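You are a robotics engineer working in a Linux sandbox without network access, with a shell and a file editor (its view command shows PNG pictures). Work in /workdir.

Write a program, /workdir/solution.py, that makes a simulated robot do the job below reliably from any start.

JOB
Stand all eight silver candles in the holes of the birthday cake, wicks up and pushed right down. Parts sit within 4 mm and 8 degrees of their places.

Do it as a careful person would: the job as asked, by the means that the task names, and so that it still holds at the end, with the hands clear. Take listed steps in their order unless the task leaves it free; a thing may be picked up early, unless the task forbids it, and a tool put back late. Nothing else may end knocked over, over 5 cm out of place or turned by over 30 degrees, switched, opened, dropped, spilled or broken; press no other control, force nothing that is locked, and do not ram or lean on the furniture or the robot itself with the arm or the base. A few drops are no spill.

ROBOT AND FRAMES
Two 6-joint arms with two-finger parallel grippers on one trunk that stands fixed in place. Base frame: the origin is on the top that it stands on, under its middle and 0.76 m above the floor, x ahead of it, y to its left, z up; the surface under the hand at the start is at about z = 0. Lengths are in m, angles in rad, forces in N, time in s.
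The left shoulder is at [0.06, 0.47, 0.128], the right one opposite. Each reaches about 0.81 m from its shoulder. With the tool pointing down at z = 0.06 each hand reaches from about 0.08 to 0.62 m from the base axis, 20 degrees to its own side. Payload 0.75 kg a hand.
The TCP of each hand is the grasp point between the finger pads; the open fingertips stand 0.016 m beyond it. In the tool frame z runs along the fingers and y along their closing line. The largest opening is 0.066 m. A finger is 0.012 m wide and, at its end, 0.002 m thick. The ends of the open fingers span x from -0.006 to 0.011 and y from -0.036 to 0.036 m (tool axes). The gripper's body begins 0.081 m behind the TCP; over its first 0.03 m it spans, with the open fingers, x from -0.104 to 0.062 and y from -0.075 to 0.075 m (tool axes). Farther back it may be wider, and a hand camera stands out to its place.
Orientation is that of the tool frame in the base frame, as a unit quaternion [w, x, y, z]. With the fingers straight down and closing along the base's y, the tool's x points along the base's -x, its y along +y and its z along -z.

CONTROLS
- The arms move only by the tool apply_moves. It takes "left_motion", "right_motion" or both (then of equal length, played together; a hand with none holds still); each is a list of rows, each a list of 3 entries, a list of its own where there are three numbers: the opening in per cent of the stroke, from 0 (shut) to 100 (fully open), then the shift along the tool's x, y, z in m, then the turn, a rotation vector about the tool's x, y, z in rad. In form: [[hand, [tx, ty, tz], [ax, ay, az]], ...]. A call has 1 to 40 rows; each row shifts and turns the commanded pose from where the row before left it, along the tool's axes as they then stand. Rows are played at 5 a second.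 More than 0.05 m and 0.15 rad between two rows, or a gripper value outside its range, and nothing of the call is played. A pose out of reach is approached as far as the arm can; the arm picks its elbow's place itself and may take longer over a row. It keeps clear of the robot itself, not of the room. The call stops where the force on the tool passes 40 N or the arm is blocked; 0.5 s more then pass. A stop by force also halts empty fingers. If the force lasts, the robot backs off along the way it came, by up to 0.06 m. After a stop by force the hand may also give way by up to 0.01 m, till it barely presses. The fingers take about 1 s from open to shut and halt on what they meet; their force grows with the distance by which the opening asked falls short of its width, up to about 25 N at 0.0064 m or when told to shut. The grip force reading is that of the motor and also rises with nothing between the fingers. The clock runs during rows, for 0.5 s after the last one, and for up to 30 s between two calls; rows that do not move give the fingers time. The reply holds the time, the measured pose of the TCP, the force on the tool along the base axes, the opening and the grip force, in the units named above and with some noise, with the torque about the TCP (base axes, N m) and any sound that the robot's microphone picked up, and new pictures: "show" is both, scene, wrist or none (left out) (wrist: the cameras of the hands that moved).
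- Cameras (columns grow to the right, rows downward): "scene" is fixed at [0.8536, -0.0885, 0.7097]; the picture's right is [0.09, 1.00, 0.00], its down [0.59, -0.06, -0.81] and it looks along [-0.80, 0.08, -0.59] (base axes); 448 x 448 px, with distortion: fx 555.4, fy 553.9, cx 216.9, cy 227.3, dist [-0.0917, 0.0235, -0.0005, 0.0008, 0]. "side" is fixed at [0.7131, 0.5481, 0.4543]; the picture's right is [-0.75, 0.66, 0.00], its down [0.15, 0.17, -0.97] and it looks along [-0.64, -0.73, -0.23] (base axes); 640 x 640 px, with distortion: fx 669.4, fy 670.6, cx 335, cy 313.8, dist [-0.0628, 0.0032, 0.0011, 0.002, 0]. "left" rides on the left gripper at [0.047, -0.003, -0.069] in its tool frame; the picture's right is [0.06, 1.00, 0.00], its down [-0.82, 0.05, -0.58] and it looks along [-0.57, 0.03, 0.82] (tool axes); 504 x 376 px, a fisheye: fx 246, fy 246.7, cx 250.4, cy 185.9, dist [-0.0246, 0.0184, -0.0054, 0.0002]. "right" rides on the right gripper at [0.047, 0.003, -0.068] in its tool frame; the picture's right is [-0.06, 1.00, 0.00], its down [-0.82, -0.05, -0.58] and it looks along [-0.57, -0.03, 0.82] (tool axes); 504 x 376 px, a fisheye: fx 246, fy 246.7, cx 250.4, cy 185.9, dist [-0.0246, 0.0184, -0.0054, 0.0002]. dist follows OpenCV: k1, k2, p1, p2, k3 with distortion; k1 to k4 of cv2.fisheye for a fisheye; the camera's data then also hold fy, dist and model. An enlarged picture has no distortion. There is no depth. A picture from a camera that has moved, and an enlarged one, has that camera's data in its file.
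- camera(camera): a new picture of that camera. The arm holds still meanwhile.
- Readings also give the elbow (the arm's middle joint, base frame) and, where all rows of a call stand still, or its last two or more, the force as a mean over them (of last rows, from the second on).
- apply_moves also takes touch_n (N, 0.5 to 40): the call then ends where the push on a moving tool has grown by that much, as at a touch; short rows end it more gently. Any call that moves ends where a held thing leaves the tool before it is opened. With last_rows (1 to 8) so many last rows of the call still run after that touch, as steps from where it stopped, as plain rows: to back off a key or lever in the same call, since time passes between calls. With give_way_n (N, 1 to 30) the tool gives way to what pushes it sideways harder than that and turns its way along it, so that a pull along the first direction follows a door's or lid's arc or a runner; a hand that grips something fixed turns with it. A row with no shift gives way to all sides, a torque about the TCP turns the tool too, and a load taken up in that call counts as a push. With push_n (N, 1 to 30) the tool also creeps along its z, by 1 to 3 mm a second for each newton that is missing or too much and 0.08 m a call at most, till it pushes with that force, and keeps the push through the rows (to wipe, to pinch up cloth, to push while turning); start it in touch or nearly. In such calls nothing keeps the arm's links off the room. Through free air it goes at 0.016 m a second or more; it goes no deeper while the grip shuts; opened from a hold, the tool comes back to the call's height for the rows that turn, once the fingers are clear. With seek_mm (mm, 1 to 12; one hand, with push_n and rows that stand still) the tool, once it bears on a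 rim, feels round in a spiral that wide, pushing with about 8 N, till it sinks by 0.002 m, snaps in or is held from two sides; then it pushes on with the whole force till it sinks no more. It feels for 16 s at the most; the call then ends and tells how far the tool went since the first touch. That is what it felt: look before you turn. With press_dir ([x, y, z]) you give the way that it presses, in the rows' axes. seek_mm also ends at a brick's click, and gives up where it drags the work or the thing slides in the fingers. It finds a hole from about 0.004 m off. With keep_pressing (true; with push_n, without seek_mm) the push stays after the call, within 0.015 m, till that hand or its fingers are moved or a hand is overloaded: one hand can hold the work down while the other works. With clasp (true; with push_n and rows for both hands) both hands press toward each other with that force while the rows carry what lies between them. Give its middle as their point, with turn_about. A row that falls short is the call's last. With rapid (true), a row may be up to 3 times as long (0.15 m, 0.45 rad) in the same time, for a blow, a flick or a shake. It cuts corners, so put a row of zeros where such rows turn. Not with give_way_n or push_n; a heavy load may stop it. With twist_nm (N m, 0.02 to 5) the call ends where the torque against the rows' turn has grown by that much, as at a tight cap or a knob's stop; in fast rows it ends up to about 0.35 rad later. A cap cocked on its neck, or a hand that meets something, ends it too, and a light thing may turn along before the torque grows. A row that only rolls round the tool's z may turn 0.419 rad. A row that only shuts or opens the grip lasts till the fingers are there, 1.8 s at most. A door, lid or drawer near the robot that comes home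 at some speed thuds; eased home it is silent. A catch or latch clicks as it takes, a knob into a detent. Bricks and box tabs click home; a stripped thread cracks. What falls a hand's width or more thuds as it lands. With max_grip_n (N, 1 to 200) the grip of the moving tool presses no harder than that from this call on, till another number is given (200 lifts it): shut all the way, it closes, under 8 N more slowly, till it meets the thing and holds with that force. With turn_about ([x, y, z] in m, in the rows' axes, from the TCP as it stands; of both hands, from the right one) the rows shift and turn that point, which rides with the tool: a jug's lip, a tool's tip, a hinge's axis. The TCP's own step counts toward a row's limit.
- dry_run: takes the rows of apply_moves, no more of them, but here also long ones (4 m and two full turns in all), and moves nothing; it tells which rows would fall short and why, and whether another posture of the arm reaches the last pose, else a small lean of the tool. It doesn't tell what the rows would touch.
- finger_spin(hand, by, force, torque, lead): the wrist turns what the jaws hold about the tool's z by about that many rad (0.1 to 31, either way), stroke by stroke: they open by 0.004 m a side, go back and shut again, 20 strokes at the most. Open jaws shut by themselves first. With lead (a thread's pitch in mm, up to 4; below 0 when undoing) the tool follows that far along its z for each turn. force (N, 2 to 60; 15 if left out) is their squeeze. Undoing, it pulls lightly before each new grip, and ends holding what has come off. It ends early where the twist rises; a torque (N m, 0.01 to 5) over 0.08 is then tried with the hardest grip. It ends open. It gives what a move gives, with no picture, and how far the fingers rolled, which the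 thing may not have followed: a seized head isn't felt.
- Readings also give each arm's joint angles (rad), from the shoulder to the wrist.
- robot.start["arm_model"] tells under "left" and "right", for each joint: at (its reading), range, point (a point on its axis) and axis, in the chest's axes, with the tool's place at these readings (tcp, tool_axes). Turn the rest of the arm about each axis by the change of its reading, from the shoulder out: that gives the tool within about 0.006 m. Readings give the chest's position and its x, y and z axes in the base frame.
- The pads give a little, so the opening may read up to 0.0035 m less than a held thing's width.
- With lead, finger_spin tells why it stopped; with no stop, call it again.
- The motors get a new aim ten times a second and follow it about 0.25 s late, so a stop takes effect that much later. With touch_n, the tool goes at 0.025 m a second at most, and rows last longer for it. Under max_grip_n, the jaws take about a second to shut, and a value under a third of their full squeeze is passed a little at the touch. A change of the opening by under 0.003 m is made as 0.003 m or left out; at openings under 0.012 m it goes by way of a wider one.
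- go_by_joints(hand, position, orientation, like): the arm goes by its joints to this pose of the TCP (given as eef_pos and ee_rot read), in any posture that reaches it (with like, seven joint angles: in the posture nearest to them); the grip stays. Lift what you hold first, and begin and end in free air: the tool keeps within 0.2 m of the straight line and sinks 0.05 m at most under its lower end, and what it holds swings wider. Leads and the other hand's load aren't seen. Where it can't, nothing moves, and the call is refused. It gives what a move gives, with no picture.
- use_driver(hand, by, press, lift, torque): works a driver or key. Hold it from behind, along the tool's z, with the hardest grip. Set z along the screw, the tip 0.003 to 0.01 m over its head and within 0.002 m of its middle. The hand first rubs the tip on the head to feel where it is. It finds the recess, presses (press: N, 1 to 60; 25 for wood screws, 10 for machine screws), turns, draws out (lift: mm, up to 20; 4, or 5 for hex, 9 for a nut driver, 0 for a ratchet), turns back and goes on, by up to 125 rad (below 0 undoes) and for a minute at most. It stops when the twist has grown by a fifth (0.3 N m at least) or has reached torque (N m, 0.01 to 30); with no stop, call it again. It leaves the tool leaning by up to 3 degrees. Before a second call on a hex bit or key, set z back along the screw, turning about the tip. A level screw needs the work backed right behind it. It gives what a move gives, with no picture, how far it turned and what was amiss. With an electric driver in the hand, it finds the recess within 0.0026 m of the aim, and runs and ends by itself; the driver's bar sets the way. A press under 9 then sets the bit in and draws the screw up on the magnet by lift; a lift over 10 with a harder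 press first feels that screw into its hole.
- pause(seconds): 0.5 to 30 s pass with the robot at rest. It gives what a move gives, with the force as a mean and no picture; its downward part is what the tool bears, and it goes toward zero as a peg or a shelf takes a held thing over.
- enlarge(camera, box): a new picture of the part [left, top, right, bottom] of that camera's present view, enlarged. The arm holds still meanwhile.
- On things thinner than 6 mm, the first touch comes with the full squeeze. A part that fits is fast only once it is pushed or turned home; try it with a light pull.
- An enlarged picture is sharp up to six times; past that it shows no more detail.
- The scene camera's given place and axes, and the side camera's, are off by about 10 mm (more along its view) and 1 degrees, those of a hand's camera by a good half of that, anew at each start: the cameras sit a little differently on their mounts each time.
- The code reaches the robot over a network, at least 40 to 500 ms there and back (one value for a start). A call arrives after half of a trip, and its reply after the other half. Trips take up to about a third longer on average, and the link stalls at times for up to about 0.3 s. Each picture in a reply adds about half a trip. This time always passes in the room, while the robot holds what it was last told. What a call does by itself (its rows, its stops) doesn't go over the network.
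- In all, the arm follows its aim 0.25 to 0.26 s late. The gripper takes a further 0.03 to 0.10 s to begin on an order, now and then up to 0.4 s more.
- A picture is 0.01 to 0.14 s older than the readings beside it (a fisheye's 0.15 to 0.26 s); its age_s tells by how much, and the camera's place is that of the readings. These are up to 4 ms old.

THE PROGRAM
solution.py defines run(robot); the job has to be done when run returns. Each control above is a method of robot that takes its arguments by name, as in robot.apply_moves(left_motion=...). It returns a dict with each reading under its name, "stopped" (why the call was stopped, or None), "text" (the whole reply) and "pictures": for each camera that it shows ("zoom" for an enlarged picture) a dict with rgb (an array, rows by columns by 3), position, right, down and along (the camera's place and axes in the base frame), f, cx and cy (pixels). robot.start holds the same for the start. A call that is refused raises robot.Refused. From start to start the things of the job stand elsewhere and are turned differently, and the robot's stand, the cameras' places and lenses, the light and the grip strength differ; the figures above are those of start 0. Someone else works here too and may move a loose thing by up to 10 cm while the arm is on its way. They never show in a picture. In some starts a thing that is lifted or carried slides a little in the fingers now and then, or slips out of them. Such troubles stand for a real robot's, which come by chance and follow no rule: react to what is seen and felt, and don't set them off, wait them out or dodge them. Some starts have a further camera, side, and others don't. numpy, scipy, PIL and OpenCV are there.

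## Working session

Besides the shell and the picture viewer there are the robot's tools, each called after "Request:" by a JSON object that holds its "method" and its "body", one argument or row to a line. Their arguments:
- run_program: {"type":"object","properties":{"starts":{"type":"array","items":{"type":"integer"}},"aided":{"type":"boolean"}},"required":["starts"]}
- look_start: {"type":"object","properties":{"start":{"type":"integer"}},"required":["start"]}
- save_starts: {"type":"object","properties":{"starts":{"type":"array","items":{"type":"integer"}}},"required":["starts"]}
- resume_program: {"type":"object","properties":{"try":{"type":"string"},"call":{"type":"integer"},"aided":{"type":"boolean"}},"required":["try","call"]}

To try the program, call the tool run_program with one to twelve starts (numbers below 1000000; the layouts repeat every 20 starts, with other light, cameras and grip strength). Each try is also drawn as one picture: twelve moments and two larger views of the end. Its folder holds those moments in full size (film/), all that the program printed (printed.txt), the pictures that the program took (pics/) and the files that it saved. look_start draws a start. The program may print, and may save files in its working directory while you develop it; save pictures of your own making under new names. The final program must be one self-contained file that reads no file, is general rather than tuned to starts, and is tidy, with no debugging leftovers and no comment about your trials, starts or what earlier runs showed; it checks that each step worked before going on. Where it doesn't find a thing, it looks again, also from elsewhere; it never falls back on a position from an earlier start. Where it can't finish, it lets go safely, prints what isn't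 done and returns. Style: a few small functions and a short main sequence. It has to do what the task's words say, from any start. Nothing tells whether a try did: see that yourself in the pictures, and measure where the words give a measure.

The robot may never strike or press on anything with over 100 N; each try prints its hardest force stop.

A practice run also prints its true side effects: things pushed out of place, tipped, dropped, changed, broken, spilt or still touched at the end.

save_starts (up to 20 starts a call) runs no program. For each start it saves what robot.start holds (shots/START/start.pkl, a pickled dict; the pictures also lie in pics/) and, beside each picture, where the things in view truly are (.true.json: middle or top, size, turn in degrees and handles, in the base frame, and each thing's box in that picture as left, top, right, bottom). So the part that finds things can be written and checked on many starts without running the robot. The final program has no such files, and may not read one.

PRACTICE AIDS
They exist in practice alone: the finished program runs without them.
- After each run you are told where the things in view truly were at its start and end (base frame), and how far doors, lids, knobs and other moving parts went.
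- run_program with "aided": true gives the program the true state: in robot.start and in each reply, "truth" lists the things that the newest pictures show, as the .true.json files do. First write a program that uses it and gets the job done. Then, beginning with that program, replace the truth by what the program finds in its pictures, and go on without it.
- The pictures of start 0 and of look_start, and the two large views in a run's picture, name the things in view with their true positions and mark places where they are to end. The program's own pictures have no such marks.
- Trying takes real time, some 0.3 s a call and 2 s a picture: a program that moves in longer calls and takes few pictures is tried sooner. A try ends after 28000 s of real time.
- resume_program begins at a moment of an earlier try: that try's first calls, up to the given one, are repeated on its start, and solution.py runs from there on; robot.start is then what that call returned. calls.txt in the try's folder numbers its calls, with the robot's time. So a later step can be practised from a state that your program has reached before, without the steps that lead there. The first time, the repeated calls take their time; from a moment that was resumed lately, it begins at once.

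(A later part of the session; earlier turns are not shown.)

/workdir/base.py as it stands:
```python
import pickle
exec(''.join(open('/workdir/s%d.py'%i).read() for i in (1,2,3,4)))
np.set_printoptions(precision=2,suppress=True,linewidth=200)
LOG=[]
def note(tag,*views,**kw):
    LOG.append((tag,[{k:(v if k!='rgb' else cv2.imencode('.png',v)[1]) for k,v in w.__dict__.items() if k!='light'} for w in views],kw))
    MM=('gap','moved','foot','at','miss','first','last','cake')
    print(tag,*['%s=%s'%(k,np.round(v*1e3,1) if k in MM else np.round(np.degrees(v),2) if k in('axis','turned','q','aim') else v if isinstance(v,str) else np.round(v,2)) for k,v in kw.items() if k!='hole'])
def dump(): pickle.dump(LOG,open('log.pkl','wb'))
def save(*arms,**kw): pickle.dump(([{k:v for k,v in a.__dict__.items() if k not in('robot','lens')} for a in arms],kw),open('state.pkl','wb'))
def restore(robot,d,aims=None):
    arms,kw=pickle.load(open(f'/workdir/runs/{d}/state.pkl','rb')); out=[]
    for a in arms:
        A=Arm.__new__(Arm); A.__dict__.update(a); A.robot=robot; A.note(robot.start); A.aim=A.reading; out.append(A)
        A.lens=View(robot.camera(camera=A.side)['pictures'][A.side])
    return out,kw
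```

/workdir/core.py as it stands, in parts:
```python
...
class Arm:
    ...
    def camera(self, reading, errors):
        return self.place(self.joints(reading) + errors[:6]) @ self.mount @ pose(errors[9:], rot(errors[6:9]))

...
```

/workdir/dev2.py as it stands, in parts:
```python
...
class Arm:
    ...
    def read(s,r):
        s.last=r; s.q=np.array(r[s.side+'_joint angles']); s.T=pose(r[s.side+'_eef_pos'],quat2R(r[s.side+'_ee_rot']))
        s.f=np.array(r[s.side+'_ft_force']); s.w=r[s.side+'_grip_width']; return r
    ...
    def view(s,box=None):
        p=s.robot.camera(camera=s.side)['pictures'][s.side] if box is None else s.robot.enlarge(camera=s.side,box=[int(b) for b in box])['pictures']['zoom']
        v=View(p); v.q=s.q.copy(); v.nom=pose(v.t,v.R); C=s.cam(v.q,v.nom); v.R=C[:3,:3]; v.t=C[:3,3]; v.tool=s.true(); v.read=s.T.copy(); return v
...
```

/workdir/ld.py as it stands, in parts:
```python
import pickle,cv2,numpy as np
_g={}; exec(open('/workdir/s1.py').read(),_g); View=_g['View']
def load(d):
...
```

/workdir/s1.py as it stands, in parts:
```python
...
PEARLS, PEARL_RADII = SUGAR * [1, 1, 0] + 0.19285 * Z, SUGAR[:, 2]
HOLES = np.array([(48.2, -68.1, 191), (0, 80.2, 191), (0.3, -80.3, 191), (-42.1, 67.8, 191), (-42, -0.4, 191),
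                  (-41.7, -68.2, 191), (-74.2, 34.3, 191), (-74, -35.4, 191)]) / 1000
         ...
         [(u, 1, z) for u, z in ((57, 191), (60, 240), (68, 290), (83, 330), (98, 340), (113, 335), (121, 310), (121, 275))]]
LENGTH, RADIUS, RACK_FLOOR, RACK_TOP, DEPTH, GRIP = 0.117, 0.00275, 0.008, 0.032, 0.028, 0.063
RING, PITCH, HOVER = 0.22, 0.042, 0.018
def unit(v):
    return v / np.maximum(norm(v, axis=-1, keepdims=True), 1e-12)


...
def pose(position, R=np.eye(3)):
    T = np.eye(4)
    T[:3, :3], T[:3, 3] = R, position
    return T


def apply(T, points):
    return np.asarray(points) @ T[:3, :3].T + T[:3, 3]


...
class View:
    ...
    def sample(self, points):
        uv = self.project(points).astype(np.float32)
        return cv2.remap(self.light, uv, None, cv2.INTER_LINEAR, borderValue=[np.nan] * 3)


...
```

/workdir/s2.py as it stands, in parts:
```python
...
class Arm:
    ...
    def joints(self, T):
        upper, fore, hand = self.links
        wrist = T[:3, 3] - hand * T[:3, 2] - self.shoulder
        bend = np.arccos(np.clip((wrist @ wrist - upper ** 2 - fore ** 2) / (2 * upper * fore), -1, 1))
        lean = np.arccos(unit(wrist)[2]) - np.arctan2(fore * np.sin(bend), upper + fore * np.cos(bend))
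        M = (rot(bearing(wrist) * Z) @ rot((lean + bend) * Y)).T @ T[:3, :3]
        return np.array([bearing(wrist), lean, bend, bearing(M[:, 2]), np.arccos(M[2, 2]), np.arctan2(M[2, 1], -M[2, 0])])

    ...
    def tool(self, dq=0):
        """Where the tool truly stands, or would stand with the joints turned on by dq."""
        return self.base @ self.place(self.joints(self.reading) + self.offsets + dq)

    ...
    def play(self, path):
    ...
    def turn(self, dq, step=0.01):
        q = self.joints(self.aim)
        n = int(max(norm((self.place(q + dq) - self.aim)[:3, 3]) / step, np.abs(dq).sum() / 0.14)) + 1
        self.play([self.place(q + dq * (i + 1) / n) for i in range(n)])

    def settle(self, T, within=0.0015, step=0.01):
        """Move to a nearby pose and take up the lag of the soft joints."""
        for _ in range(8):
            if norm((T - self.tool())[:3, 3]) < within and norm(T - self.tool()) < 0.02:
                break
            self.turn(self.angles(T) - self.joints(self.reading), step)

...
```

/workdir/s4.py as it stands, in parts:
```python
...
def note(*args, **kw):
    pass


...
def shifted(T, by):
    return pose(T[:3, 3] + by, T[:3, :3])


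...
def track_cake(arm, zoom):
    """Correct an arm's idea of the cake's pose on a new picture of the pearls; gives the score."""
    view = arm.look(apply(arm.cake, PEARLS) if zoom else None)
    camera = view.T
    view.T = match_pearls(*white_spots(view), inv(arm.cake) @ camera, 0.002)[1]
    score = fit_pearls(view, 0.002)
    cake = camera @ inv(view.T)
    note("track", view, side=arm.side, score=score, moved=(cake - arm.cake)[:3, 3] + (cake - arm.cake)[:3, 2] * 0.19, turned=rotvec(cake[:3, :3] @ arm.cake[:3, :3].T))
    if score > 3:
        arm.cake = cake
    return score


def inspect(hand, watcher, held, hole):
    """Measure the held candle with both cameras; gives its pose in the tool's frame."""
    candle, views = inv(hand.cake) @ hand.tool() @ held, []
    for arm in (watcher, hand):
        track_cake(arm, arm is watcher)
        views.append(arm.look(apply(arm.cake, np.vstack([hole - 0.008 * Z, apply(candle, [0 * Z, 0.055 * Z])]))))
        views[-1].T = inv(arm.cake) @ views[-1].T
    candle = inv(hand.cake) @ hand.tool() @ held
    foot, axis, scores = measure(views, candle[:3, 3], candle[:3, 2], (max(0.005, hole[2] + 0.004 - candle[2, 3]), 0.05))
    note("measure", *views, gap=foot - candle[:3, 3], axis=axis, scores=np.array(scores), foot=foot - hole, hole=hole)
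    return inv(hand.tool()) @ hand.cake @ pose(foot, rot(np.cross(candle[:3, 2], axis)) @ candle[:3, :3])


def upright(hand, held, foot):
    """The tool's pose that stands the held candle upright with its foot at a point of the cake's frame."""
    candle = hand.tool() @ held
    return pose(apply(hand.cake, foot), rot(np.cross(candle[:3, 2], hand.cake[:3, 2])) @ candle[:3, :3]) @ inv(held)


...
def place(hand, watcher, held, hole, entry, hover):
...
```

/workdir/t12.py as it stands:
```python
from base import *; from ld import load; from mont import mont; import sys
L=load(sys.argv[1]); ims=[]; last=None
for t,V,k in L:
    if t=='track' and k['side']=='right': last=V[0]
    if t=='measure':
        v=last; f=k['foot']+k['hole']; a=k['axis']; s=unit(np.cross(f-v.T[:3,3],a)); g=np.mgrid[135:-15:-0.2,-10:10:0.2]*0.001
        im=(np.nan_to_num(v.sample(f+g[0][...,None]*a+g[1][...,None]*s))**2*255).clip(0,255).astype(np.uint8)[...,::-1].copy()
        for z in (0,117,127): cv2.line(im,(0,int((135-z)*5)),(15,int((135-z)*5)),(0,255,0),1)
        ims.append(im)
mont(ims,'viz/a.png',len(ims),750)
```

View /workdir/runs/016_start20/film.png

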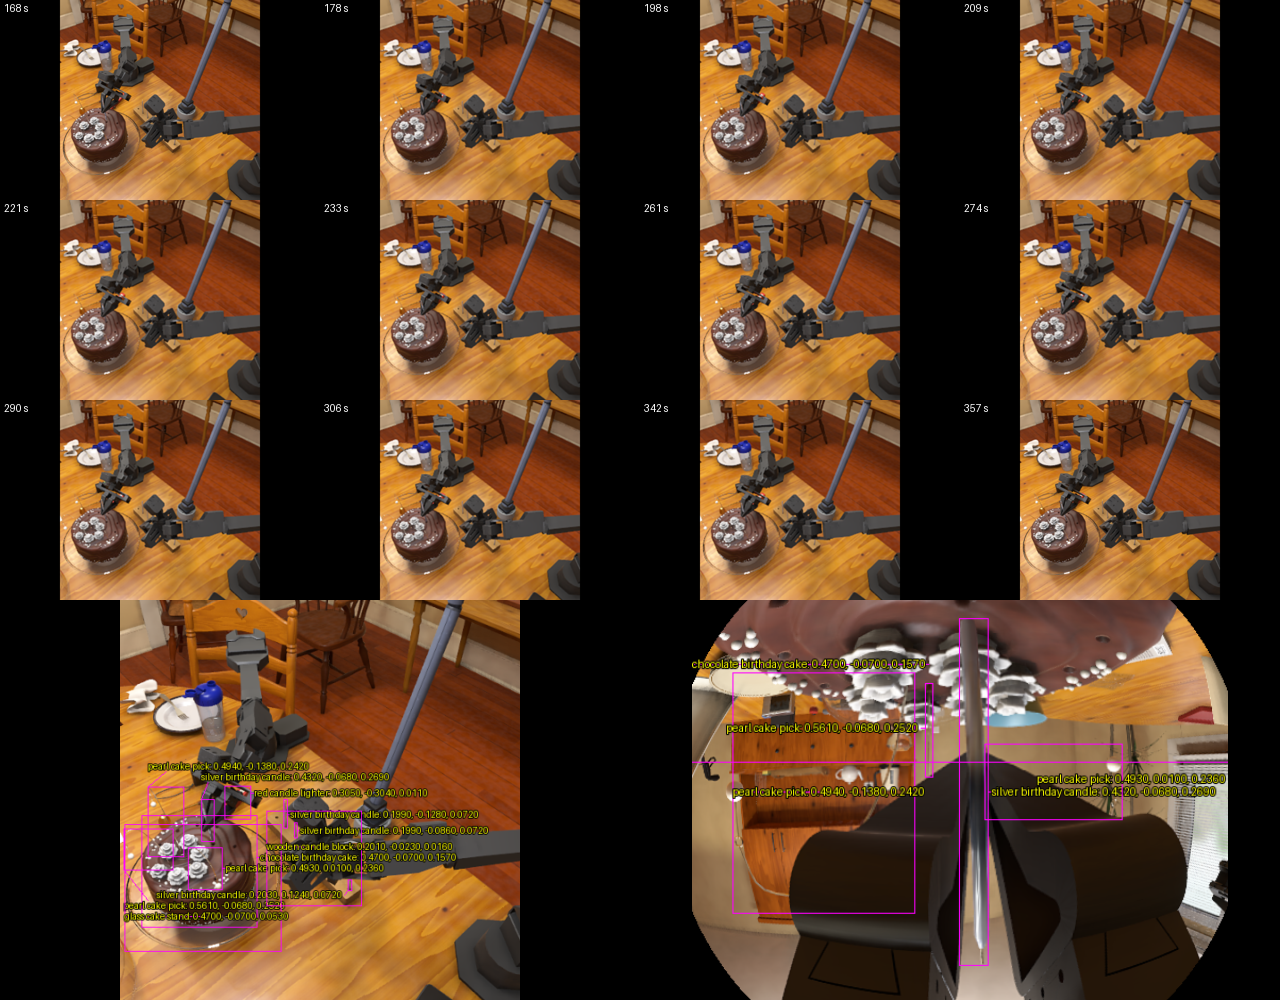

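```bash
cd /workdir && cat >> s1.py <<'E'
def find_top(view, foot, axis, reach=0.02):
    """How far a candle's wax tip lies beyond its expected place on the candle's line, and how clearly it shows."""
    along = np.arange(LENGTH - reach - 0.008, LENGTH + reach + 0.008, 0.0005)
    beside = np.linspace(-0.0042, 0.0042, 25)[:, None] * unit(np.cross(axis, foot - view.T[:3, 3]))
    strip = view.sample(foot + along[:, None, None] * axis + beside)
    body = np.minimum(*(norm(strip[:, 6:19] - strip[:, None, k].mean(2), axis=-1) for k in ([0, 1], [-2, -1]))).mean(1)
    body = np.nan_to_num(body / (body + 0.1))
    step = np.convolve(body, np.r_[-np.hanning(34)[1:17], 0, np.hanning(34)[17:33]], "valid") / 8
    return along[16 + step.argmax()] - LENGTH, step.max()


E
cat > t13.py <<'E'
from base import *; from ld import load; import sys
L=load(sys.argv[1])
for t,V,k in L:
    if t=='track' and k['side']=='right': last=V[0]
    if t=='measure': print(np.array(find_top(last,k['foot']+k['hole'],k['axis']))*[1e3,1],end=' ')
E
python3 t13.py 016_start20
```

```text
[0.5  0.35] [1.5  0.33] [3.5  0.28] [4.5  0.42] [4.5  0.45] [5.   0.39] [5.   0.41] [5.5  0.36] [5.5  0.41] [5.5  0.38] [5.5  0.41] 
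```

```bash
cd /workdir && python3 - <<'E'
s=open('/workdir/s1.py').read()
s=s.replace("LENGTH + reach + 0.008, 0.0005)","LENGTH + reach + 0.008, 0.00025)").replace("np.r_[-np.hanning(34)[1:17], 0, np.hanning(34)[17:33]], \"valid\") / 8","np.sin(np.linspace(-np.pi, np.pi, 65)), \"valid\") / 20").replace("along[16 + step","along[32 + step").replace("0.117, 0.00275","0.1177, 0.00275")
s=s.replace("(-42, -0.4, 191)","(-42, -0.7, 191)")
open('/workdir/s1.py','w').write(s)
s=open('/workdir/s4.py').read()
s=s.replace('''        arm.cake = cake
    return score
''','''        arm.cake = cake
    return view
''').replace("        track_cake(arm, arm is watcher)\n","        wide = track_cake(arm, arm is watcher)\n").replace('''    note("measure", *views,''','''    slide, clear = find_top(wide, foot, axis)
    foot = foot + slide * axis
    note("measure", *views, clear=clear,''')
open('/workdir/s4.py','w').write(s)
E
python3 t13.py 016_start20
cat > flow.py <<'E'
from base import *
import base
def run(robot):
  try:
    (hand,watcher),kw=restore(robot,'014_start20'); hole=HOLES[4]; base.QUIET=True
    held=inv(kw['hover'])@pose(kw['hover'][:3,3]-GRIP*Z)
    held=inspect(hand,watcher,held,hole); held=inspect(hand,watcher,held,hole)
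    foot=lambda dq=0:(inv(hand.cake)@hand.tool(dq)@held)[:3,3]-hole
    W=np.radians([0,0,0,1,-1,0])
    for off in ((0,0),(0.7,-.5),(0,-.9),(.7,.5),(1.4,0),(-.7,-.5),(.7,-1.4),(0,.9),(-.7,.5),(1.4,-1)):
        off=np.array(off)/1e3
        hand.settle(upright(hand,held,hole+np.r_[off,0.008]),0.0012); robot.pause(seconds=0.5)
        held=inspect(hand,watcher,held,hole); log=[]
        tr=[t for t in robot.camera(camera='right')['truth'] if 'silver' in t['name'] and t['centre'][2]>.2]
        if tr: print('truth-mine',(np.array(tr[0]['centre'])-[.47,-.07,0]-apply(inv(hand.cake)@hand.tool()@held,0.0635*Z))*1e3,end=' ')
        for n in range(40):
            at=foot(); M=np.array([foot(dq)-at for dq in np.eye(6)*1e-4])/1e-4; miss=(at-M[1]*at[2]/M[1,2])[:2]-off; dq=np.zeros(6)
            if at[2]<0.0015: dq[1]=0.003/M[1,2]; hand.turn(dq)
            elif at[2]>0.004 and norm(miss)<0.0015: dq[1]=-0.0013/M[1,2]; hand.turn(dq)
            elif norm(miss)>0.0004:
                dq[3:5]=np.linalg.solve(M[3:5,:2].T,-miss*0.6); q=hand.joints(hand.aim)+dq
                hand.play([hand.place(q+W*k) for k in(-.6,.45,-.3,.15,0)])
            else: break
        log=[foot()]
        for k in range(8):
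            dq=np.zeros(6); dq[1]=-0.0015/M[1,2]; hand.turn(dq); log.append(foot())
            if foot()[2]<-0.001: break
        old=hand.cake,watcher.cake; h0=held
        held=inspect(hand,watcher,held,hole)
        print('try',off*1e3,n,'path',*[(p*1e3).round(1) for p in log],'\n     foot',foot()*1e3,'inhand',(inv(h0)@held)[:3,3]*1e3,'sink %.1f'%((watcher.cake-old[1])[2,3]*1e3))
        if foot()[2]<-0.001 and abs((inv(h0)@held)[2,3])<0.0008:
            for k in range(3): hand.turn(dq); print('     more',foot()*1e3)
            held=inspect(hand,watcher,held,hole); print('     foot',foot()*1e3,'inhand',(inv(h0)@held)[:3,3]*1e3,'sink %.1f'%((watcher.cake-old[1])[2,3]*1e3))
        hand.play([shifted(hand.aim,0.007*k*Z) for k in(1,2,3)]); hand.cake,watcher.cake=old
  finally: dump()
E
sed -i 's/^    print(tag,/    if not QUIET: print(tag,/; s/^LOG=\[\]/LOG=[]; QUIET=False/' base.py
```

```text
[0.   0.38] [0.5  0.35] [3.   0.28] [3.5  0.42] [3.75 0.46] [3.75 0.41] [4.25 0.43] [4.5  0.38] [4.5  0.42] [4.5 0.4] [4.25 0.42] 
```

Request:
{"method": "resume_program", "body": {
  "try": "014_start20",
  "call": 88,
  "aided": true
}}

```text
start 20: the program ran to its end; ended at 590 s after 424 calls; force stops 0; side effects: candle is still touched; picture: runs/017_start20/film.png
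truly, at the start (base frame, m): silver birthday candle middle [0.203, 0.124, 0.072], turned 179.0 degrees; silver birthday candle middle [0.202, 0.082, 0.072], turned 179.0 degrees; silver birthday candle middle [0.202, 0.04, 0.072], turned 179.0 degrees; silver birthday candle middle [0.201, -0.002, 0.072], turned 179.0 degrees; silver birthday candle middle [0.2, -0.044, 0.072], turned 179.0 degrees; silver birthday candle middle [0.199, -0.086, 0.072], turned 179.0 degrees; silver birthday candle middle [0.199, -0.128, 0.072], turned 179.0 degrees; silver birthday candle middle [0.198, -0.17, 0.072], turned 179.0 degrees; pearl cake pick middle [0.496, -0.138, 0.242], turned -90.0 degrees; pearl cake pick middle [0.496, 0.01, 0.237], turned 90.0 degrees; chocolate birthday cake middle [0.47, -0.07, 0.157], turned 0.0 degrees; pearl cake pick middle [0.561, -0.066, 0.252], turned 0.0 degrees; greeting card middle [0.501, 0.52, 0.074], turned -85.0 degrees; black mobile phone middle [0.29, 0.44, 0.005], turned -80.0 degrees; phone side button middle [0.324, 0.408, 0.005], slid to -0.0 (shut 0.0, open 0.001); glass cake stand middle [0.47, -0.07, 0.053], turned 180.0 degrees
truly, at the end (base frame, m): silver birthday candle middle [0.203, 0.124, 0.072], turned 179.0 degrees; silver birthday candle middle [0.202, 0.082, 0.072], turned 179.0 degrees; silver birthday candle middle [0.202, 0.04, 0.072], turned 179.0 degrees; silver birthday candle middle [0.201, -0.002, 0.072], turned 179.0 degrees; silver birthday candle middle [0.2, -0.044, 0.072], turned 179.0 degrees; silver birthday candle middle [0.199, -0.086, 0.072], turned 179.0 degrees; silver birthday candle middle [0.199, -0.128, 0.072], turned 179.0 degrees; silver birthday candle middle [0.438, -0.068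, 0.258], turned 179.0 degrees; chocolate birthday cake middle [0.47, -0.071, 0.157], turned 0.0 degrees; pearl cake pick middle [0.484, -0.137, 0.241], turned -102.0 degrees; pearl cake pick middle [0.483, 0.009, 0.236], turned 102.0 degrees; pearl cake pick middle [0.56, -0.073, 0.252], turned -12.0 degrees; glass cake stand middle [0.47, -0.07, 0.053], turned -180.0 degrees; wooden candle block middle [0.201, -0.023, 0.016], turned -91.0 degrees; lighter safety slide middle [0.285, -0.28, 0.011], slid to -0.0 (shut 0.0, open 0.008); red candle lighter middle [0.305, -0.304, 0.011], turned 20.0 degrees
truly, parts that move: phone side button slides from 0 (shut) to 1 (open) mm: -0 at the start, -0 to -0 on the way, -0 at the end; lighter safety slide slides from 0 (shut) to 8 (open) mm: -0 at the start, -0 to -0 on the way, -0 at the end
truth-mine [1.98 0.55 0.42] try [0. 0.] 6 path [-0.  -0.3  2.9] [-0.1 -0.1  2.9] [-0.1 -0.1  2.8] [-0.1  0.2  1.9] [0.3 0.4 1.7] [1.1 0.5 1.1] [ 1.3  1.7 -0. ] [ 0.7  2.4 -1. ] [ 0.4  2.9 -2.2] 
     foot [-6.45  1.09  4.28] inhand [-6.54 -1.94  6.75] sink -0.2
truth-mine [ 0.92 -0.04 -0.2 ] try [ 0.7 -0.5] 18 path [ 0.5 -0.7  2.9] [ 0.5 -0.4  2.8] [ 0.7 -0.8  2.8] [ 1.2 -1.   2.1] [ 1.8 -0.7  1.9] [1.5 0.3 0.7] [ 0.5  0.8 -1.6] 
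     foot [-3.17  0.62  3.19] inhand [-3.43 -0.44  2.76] sink -2.6
truth-mine [ 1.09 -0.04 -0.21] try [ 0.  -0.9] 23 path [-0.3 -1.2  1.5] [-0.1 -1.   1.3] [-0.2 -0.9  0.5] [ 0.2 -0.6  0. ] [ 0.6 -0.4 -0.5] [ 0.1 -0.1 -2.9] 
     foot [-4.19 -0.85  4.2 ] inhand [-4.52 -1.15  4.51] sink -3.8
truth-mine [ 1.58  0.51 -0.37] try [0.7 0.5] 13 path [0.3 0.3 3.7] [0.7 0.6 3.6] [0.3 0.2 1.9] [ 0.5  0.9 -0.5] [ 0.8  0.5 -1.5] 
     foot [ 0.51 -0.03  8.48] inhand [-0.08 -0.15 10.24] sink -0.0
truth-mine [ 2.05  0.46 -9.41] try [1.4 0. ] 15 path [ 1.  -0.3  3.6] [ 1.6 -0.   5. ] [ 1.  -0.5  4.3] [ 1.2 -0.2  4.7] [1.2 0.1 5.3] [ 1.2 -0.5  4.7] [ 1.1 -0.3  4.7] [ 1.1 -0.3  4.7] [1.6 0.  5.1] 
     foot [0.79 0.04 5.03] inhand [-0.74  0.34 -0.25] sink 0.1
truth-mine [ 2.02  0.75 -9.36] try [-0.7 -0.5] 6 path [-0.8 -1.   2.1] [-0.8 -1.   2. ] [-0.7 -0.8  0.6] [-0.1 -0.1  0.1] [-0.7 -0.4 -2.9] 
     foot [-0.17  0.18 -1.99] inhand [0.78 0.67 1.  ] sink 0.1
truth-mine [ 1.44  0.85 -9.94] try [ 0.7 -1.4] 39 path [ 0.6 -1.2  0.8] [ 0.6 -1.3  0.7] [ 0.8 -1.   1.2] [ 0.8 -1.   1.3] [ 1.1 -0.9  1.6] [ 1.2 -0.7  1.5] [ 1.2 -0.9  1.3] [ 0.6 -1.3 -2.4] 
     foot [  0.22  -0.85 -13.8 ] inhand [  0.32   1.   -11.49] sink 0.1
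truth-mine [1.08 0.36 1.36] try [0.  0.9] 32 path [-0.2  0.5  2.6] [-0.1  0.5  1.9] [ 0.2  0.7 -0.7] [ 0.1  1.  -2.2] 
     foot [-0.1   0.01 -1.84] inhand [-0.02 -0.56  0.75] sink -0.0
     more [ 0.11  0.49 -2.55]
     more [ 0.15  0.43 -4.21]
     more [-0.01  0.58 -5.29]
     foot [ 0.11  0.   -5.12] inhand [ 0.33 -0.64  1.  ] sink -0.1
truth-mine [1.71 0.03 1.03] try [-0.7  0.5] 14 path [-0.7  0.3  1.8] [-0.5  0.3  1.8] [-0.4  0.2  1.1] [-0.   0.6  0.3] [-1.1  1.  -2.3] 
     foot [-3.71 -0.2   1.52] inhand [-2.58 -1.28  2.  ] sink -1.9
truth-mine [  0.93  -0.14 -10.75] try [ 1.4 -1. ] 39 path [ 0.9 -1.4  2. ] [ 1.2 -1.4  2.3] [ 1.5 -1.   2.8] [ 1.1 -1.2  2.1] [ 1.3 -0.9  2. ] [ 1.6 -0.5  1.7] [2.2 0.3 0.5] [ 1.6  0.5 -1.8] 
     foot [-8.71 -2.85 -0.66] inhand [-10.48  -2.7   -0.25] sink -1.5
```

```bash
cd /workdir && head -c 2600 runs/017_start20/printed.txt
```

```text
truth-mine [1.98 0.55 0.42] try [0. 0.] 6 path [-0.  -0.3  2.9] [-0.1 -0.1  2.9] [-0.1 -0.1  2.8] [-0.1  0.2  1.9] [0.3 0.4 1.7] [1.1 0.5 1.1] [ 1.3  1.7 -0. ] [ 0.7  2.4 -1. ] [ 0.4  2.9 -2.2] 
     foot [-6.45  1.09  4.28] inhand [-6.54 -1.94  6.75] sink -0.2
truth-mine [ 0.92 -0.04 -0.2 ] try [ 0.7 -0.5] 18 path [ 0.5 -0.7  2.9] [ 0.5 -0.4  2.8] [ 0.7 -0.8  2.8] [ 1.2 -1.   2.1] [ 1.8 -0.7  1.9] [1.5 0.3 0.7] [ 0.5  0.8 -1.6] 
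     foot [-3.17  0.62  3.19] inhand [-3.43 -0.44  2.76] sink -2.6
truth-mine [ 1.09 -0.04 -0.21] try [ 0.  -0.9] 23 path [-0.3 -1.2  1.5] [-0.1 -1.   1.3] [-0.2 -0.9  0.5] [ 0.2 -0.6  0. ] [ 0.6 -0.4 -0.5] [ 0.1 -0.1 -2.9] 
     foot [-4.19 -0.85  4.2 ] inhand [-4.52 -1.15  4.51] sink -3.8
truth-mine [ 1.58  0.51 -0.37] try [0.7 0.5] 13 path [0.3 0.3 3.7] [0.7 0.6 3.6] [0.3 0.2 1.9] [ 0.5  0.9 -0.5] [ 0.8  0.5 -1.5] 
     foot [ 0.51 -0.03  8.48] inhand [-0.08 -0.15 10.24] sink -0.0
truth-mine [ 2.05  0.46 -9.41] try [1.4 0. ] 15 path [ 1.  -0.3  3.6] [ 1.6 -0.   5. ] [ 1.  -0.5  4.3] [ 1.2 -0.2  4.7] [1.2 0.1 5.3] [ 1.2 -0.5  4.7] [ 1.1 -0.3  4.7] [ 1.1 -0.3  4.7] [1.6 0.  5.1] 
     foot [0.79 0.04 5.03] inhand [-0.74  0.34 -0.25] sink 0.1
truth-mine [ 2.02  0.75 -9.36] try [-0.7 -0.5] 6 path [-0.8 -1.   2.1] [-0.8 -1.   2. ] [-0.7 -0.8  0.6] [-0.1 -0.1  0.1] [-0.7 -0.4 -2.9] 
     foot [-0.17  0.18 -1.99] inhand [0.78 0.67 1.  ] sink 0.1
truth-mine [ 1.44  0.85 -9.94] try [ 0.7 -1.4] 39 path [ 0.6 -1.2  0.8] [ 0.6 -1.3  0.7] [ 0.8 -1.   1.2] [ 0.8 -1.   1.3] [ 1.1 -0.9  1.6] [ 1.2 -0.7  1.5] [ 1.2 -0.9  1.3] [ 0.6 -1.3 -2.4] 
     foot [  0.22  -0.85 -13.8 ] inhand [  0.32   1.   -11.49] sink 0.1
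truth-mine [1.08 0.36 1.36] try [0.  0.9] 32 path [-0.2  0.5  2.6] [-0.1  0.5  1.9] [ 0.2  0.7 -0.7] [ 0.1  1.  -2.2] 
     foot [-0.1   0.01 -1.84] inhand [-0.02 -0.56  0.75] sink -0.0
     more [ 0.11  0.49 -2.55]
     more [ 0.15  0.43 -4.21]
     more [-0.01  0.58 -5.29]
     foot [ 0.11  0.   -5.12] inhand [ 0.33 -0.64  1.  ] sink -0.1
truth-mine [1.71 0.03 1.03] try [-0.7  0.5] 14 path [-0.7  0.3  1.8] [-0.5  0.3  1.8] [-0.4  0.2  1.1] [-0.   0.6  0.3] [-1.1  1.  -2.3] 
     foot [-3.71 -0.2   1.52] inhand [-2.58 -1.28  2.  ] sink -1.9
truth-mine [  0.93  -0.14 -10.75] try [ 1.4 -1. ] 39 path [ 0.9 -1.4  2. ] [ 1.2 -1.4  2.3] [ 1.5 -1.   2.8] [ 1.1 -1.2  2.1] [ 1.3 -0.9  2. ] [ 1.6 -0.5  1.7] [2.2 0.3 0.5] [ 1.6  0.5 -1.8] 
     foot [-8.71 -2.85 -0.66] inhand [-10.48  -2.7   -0.25] sink -1.5
```

```bash
cd /workdir
sed -i 's/g=np.mgrid\[135:-15:-0.2,-10:10:0.2\]/g=np.mgrid[145:75:-0.2,-7:7:0.2]/; s/(135-z)/(145-z)/g; s/mont(ims,.viz\/a.png.,len(ims),750)/mont(ims,"viz\/a.png",len(ims),330)/' t12.py; python3 t12.py 017_start20
```

```text
(no output)
```

View /workdir/viz/a.png

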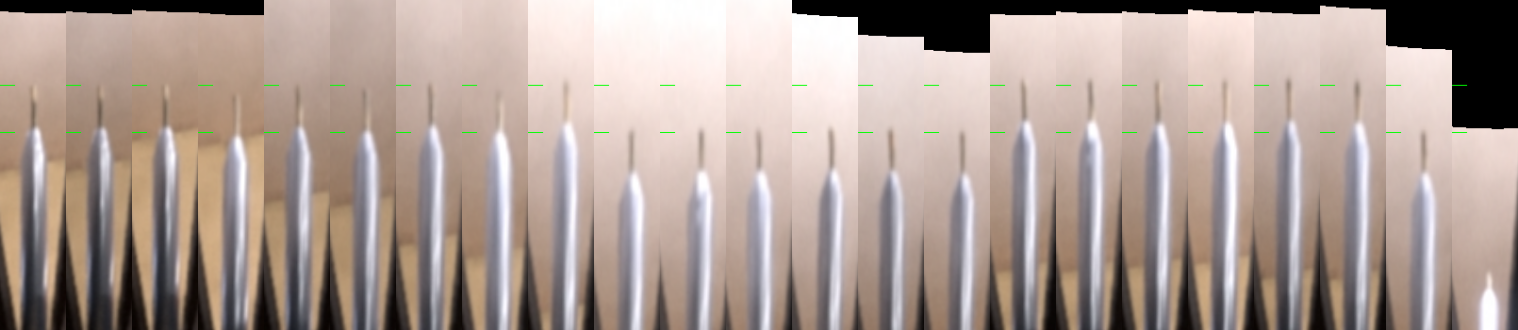

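```bash
cd /workdir && ls && wc -l s1.py s2.py s3.py s4.py base.py flow.py flow_full.py
```

```text
__pycache__
an1.py
an1_0.pkl
an1_12.pkl
an1_9.pkl
an2.py
ba.pkl
ba0.py
ba1.py
ba2.py
ba3.py
ba4.pkl
ba4.py
base.py
cake.py
clear.py
core.py
dev.py
dev2.py
flow.py
flow_full.py
kin.py
ld.py
lib.py
mont.py
pearls.txt
pics
plog.py
plot.py
runs
s1.py
s2.py
s3.py
s3_old.py
s4.py
shots
solution.py
start0
t1.py
t10.py
t11.py
t12.py
t13.py
t2.py
t3.py
t4.py
t5.py
t6.py
t7.py
t8.py
t9.py
tplan.py
views.pkl
vis.py
viz
  265 s1.py
  124 s2.py
   86 s3.py
  168 s4.py
   16 base.py
   35 flow.py
   23 flow_full.py
  717 total
```

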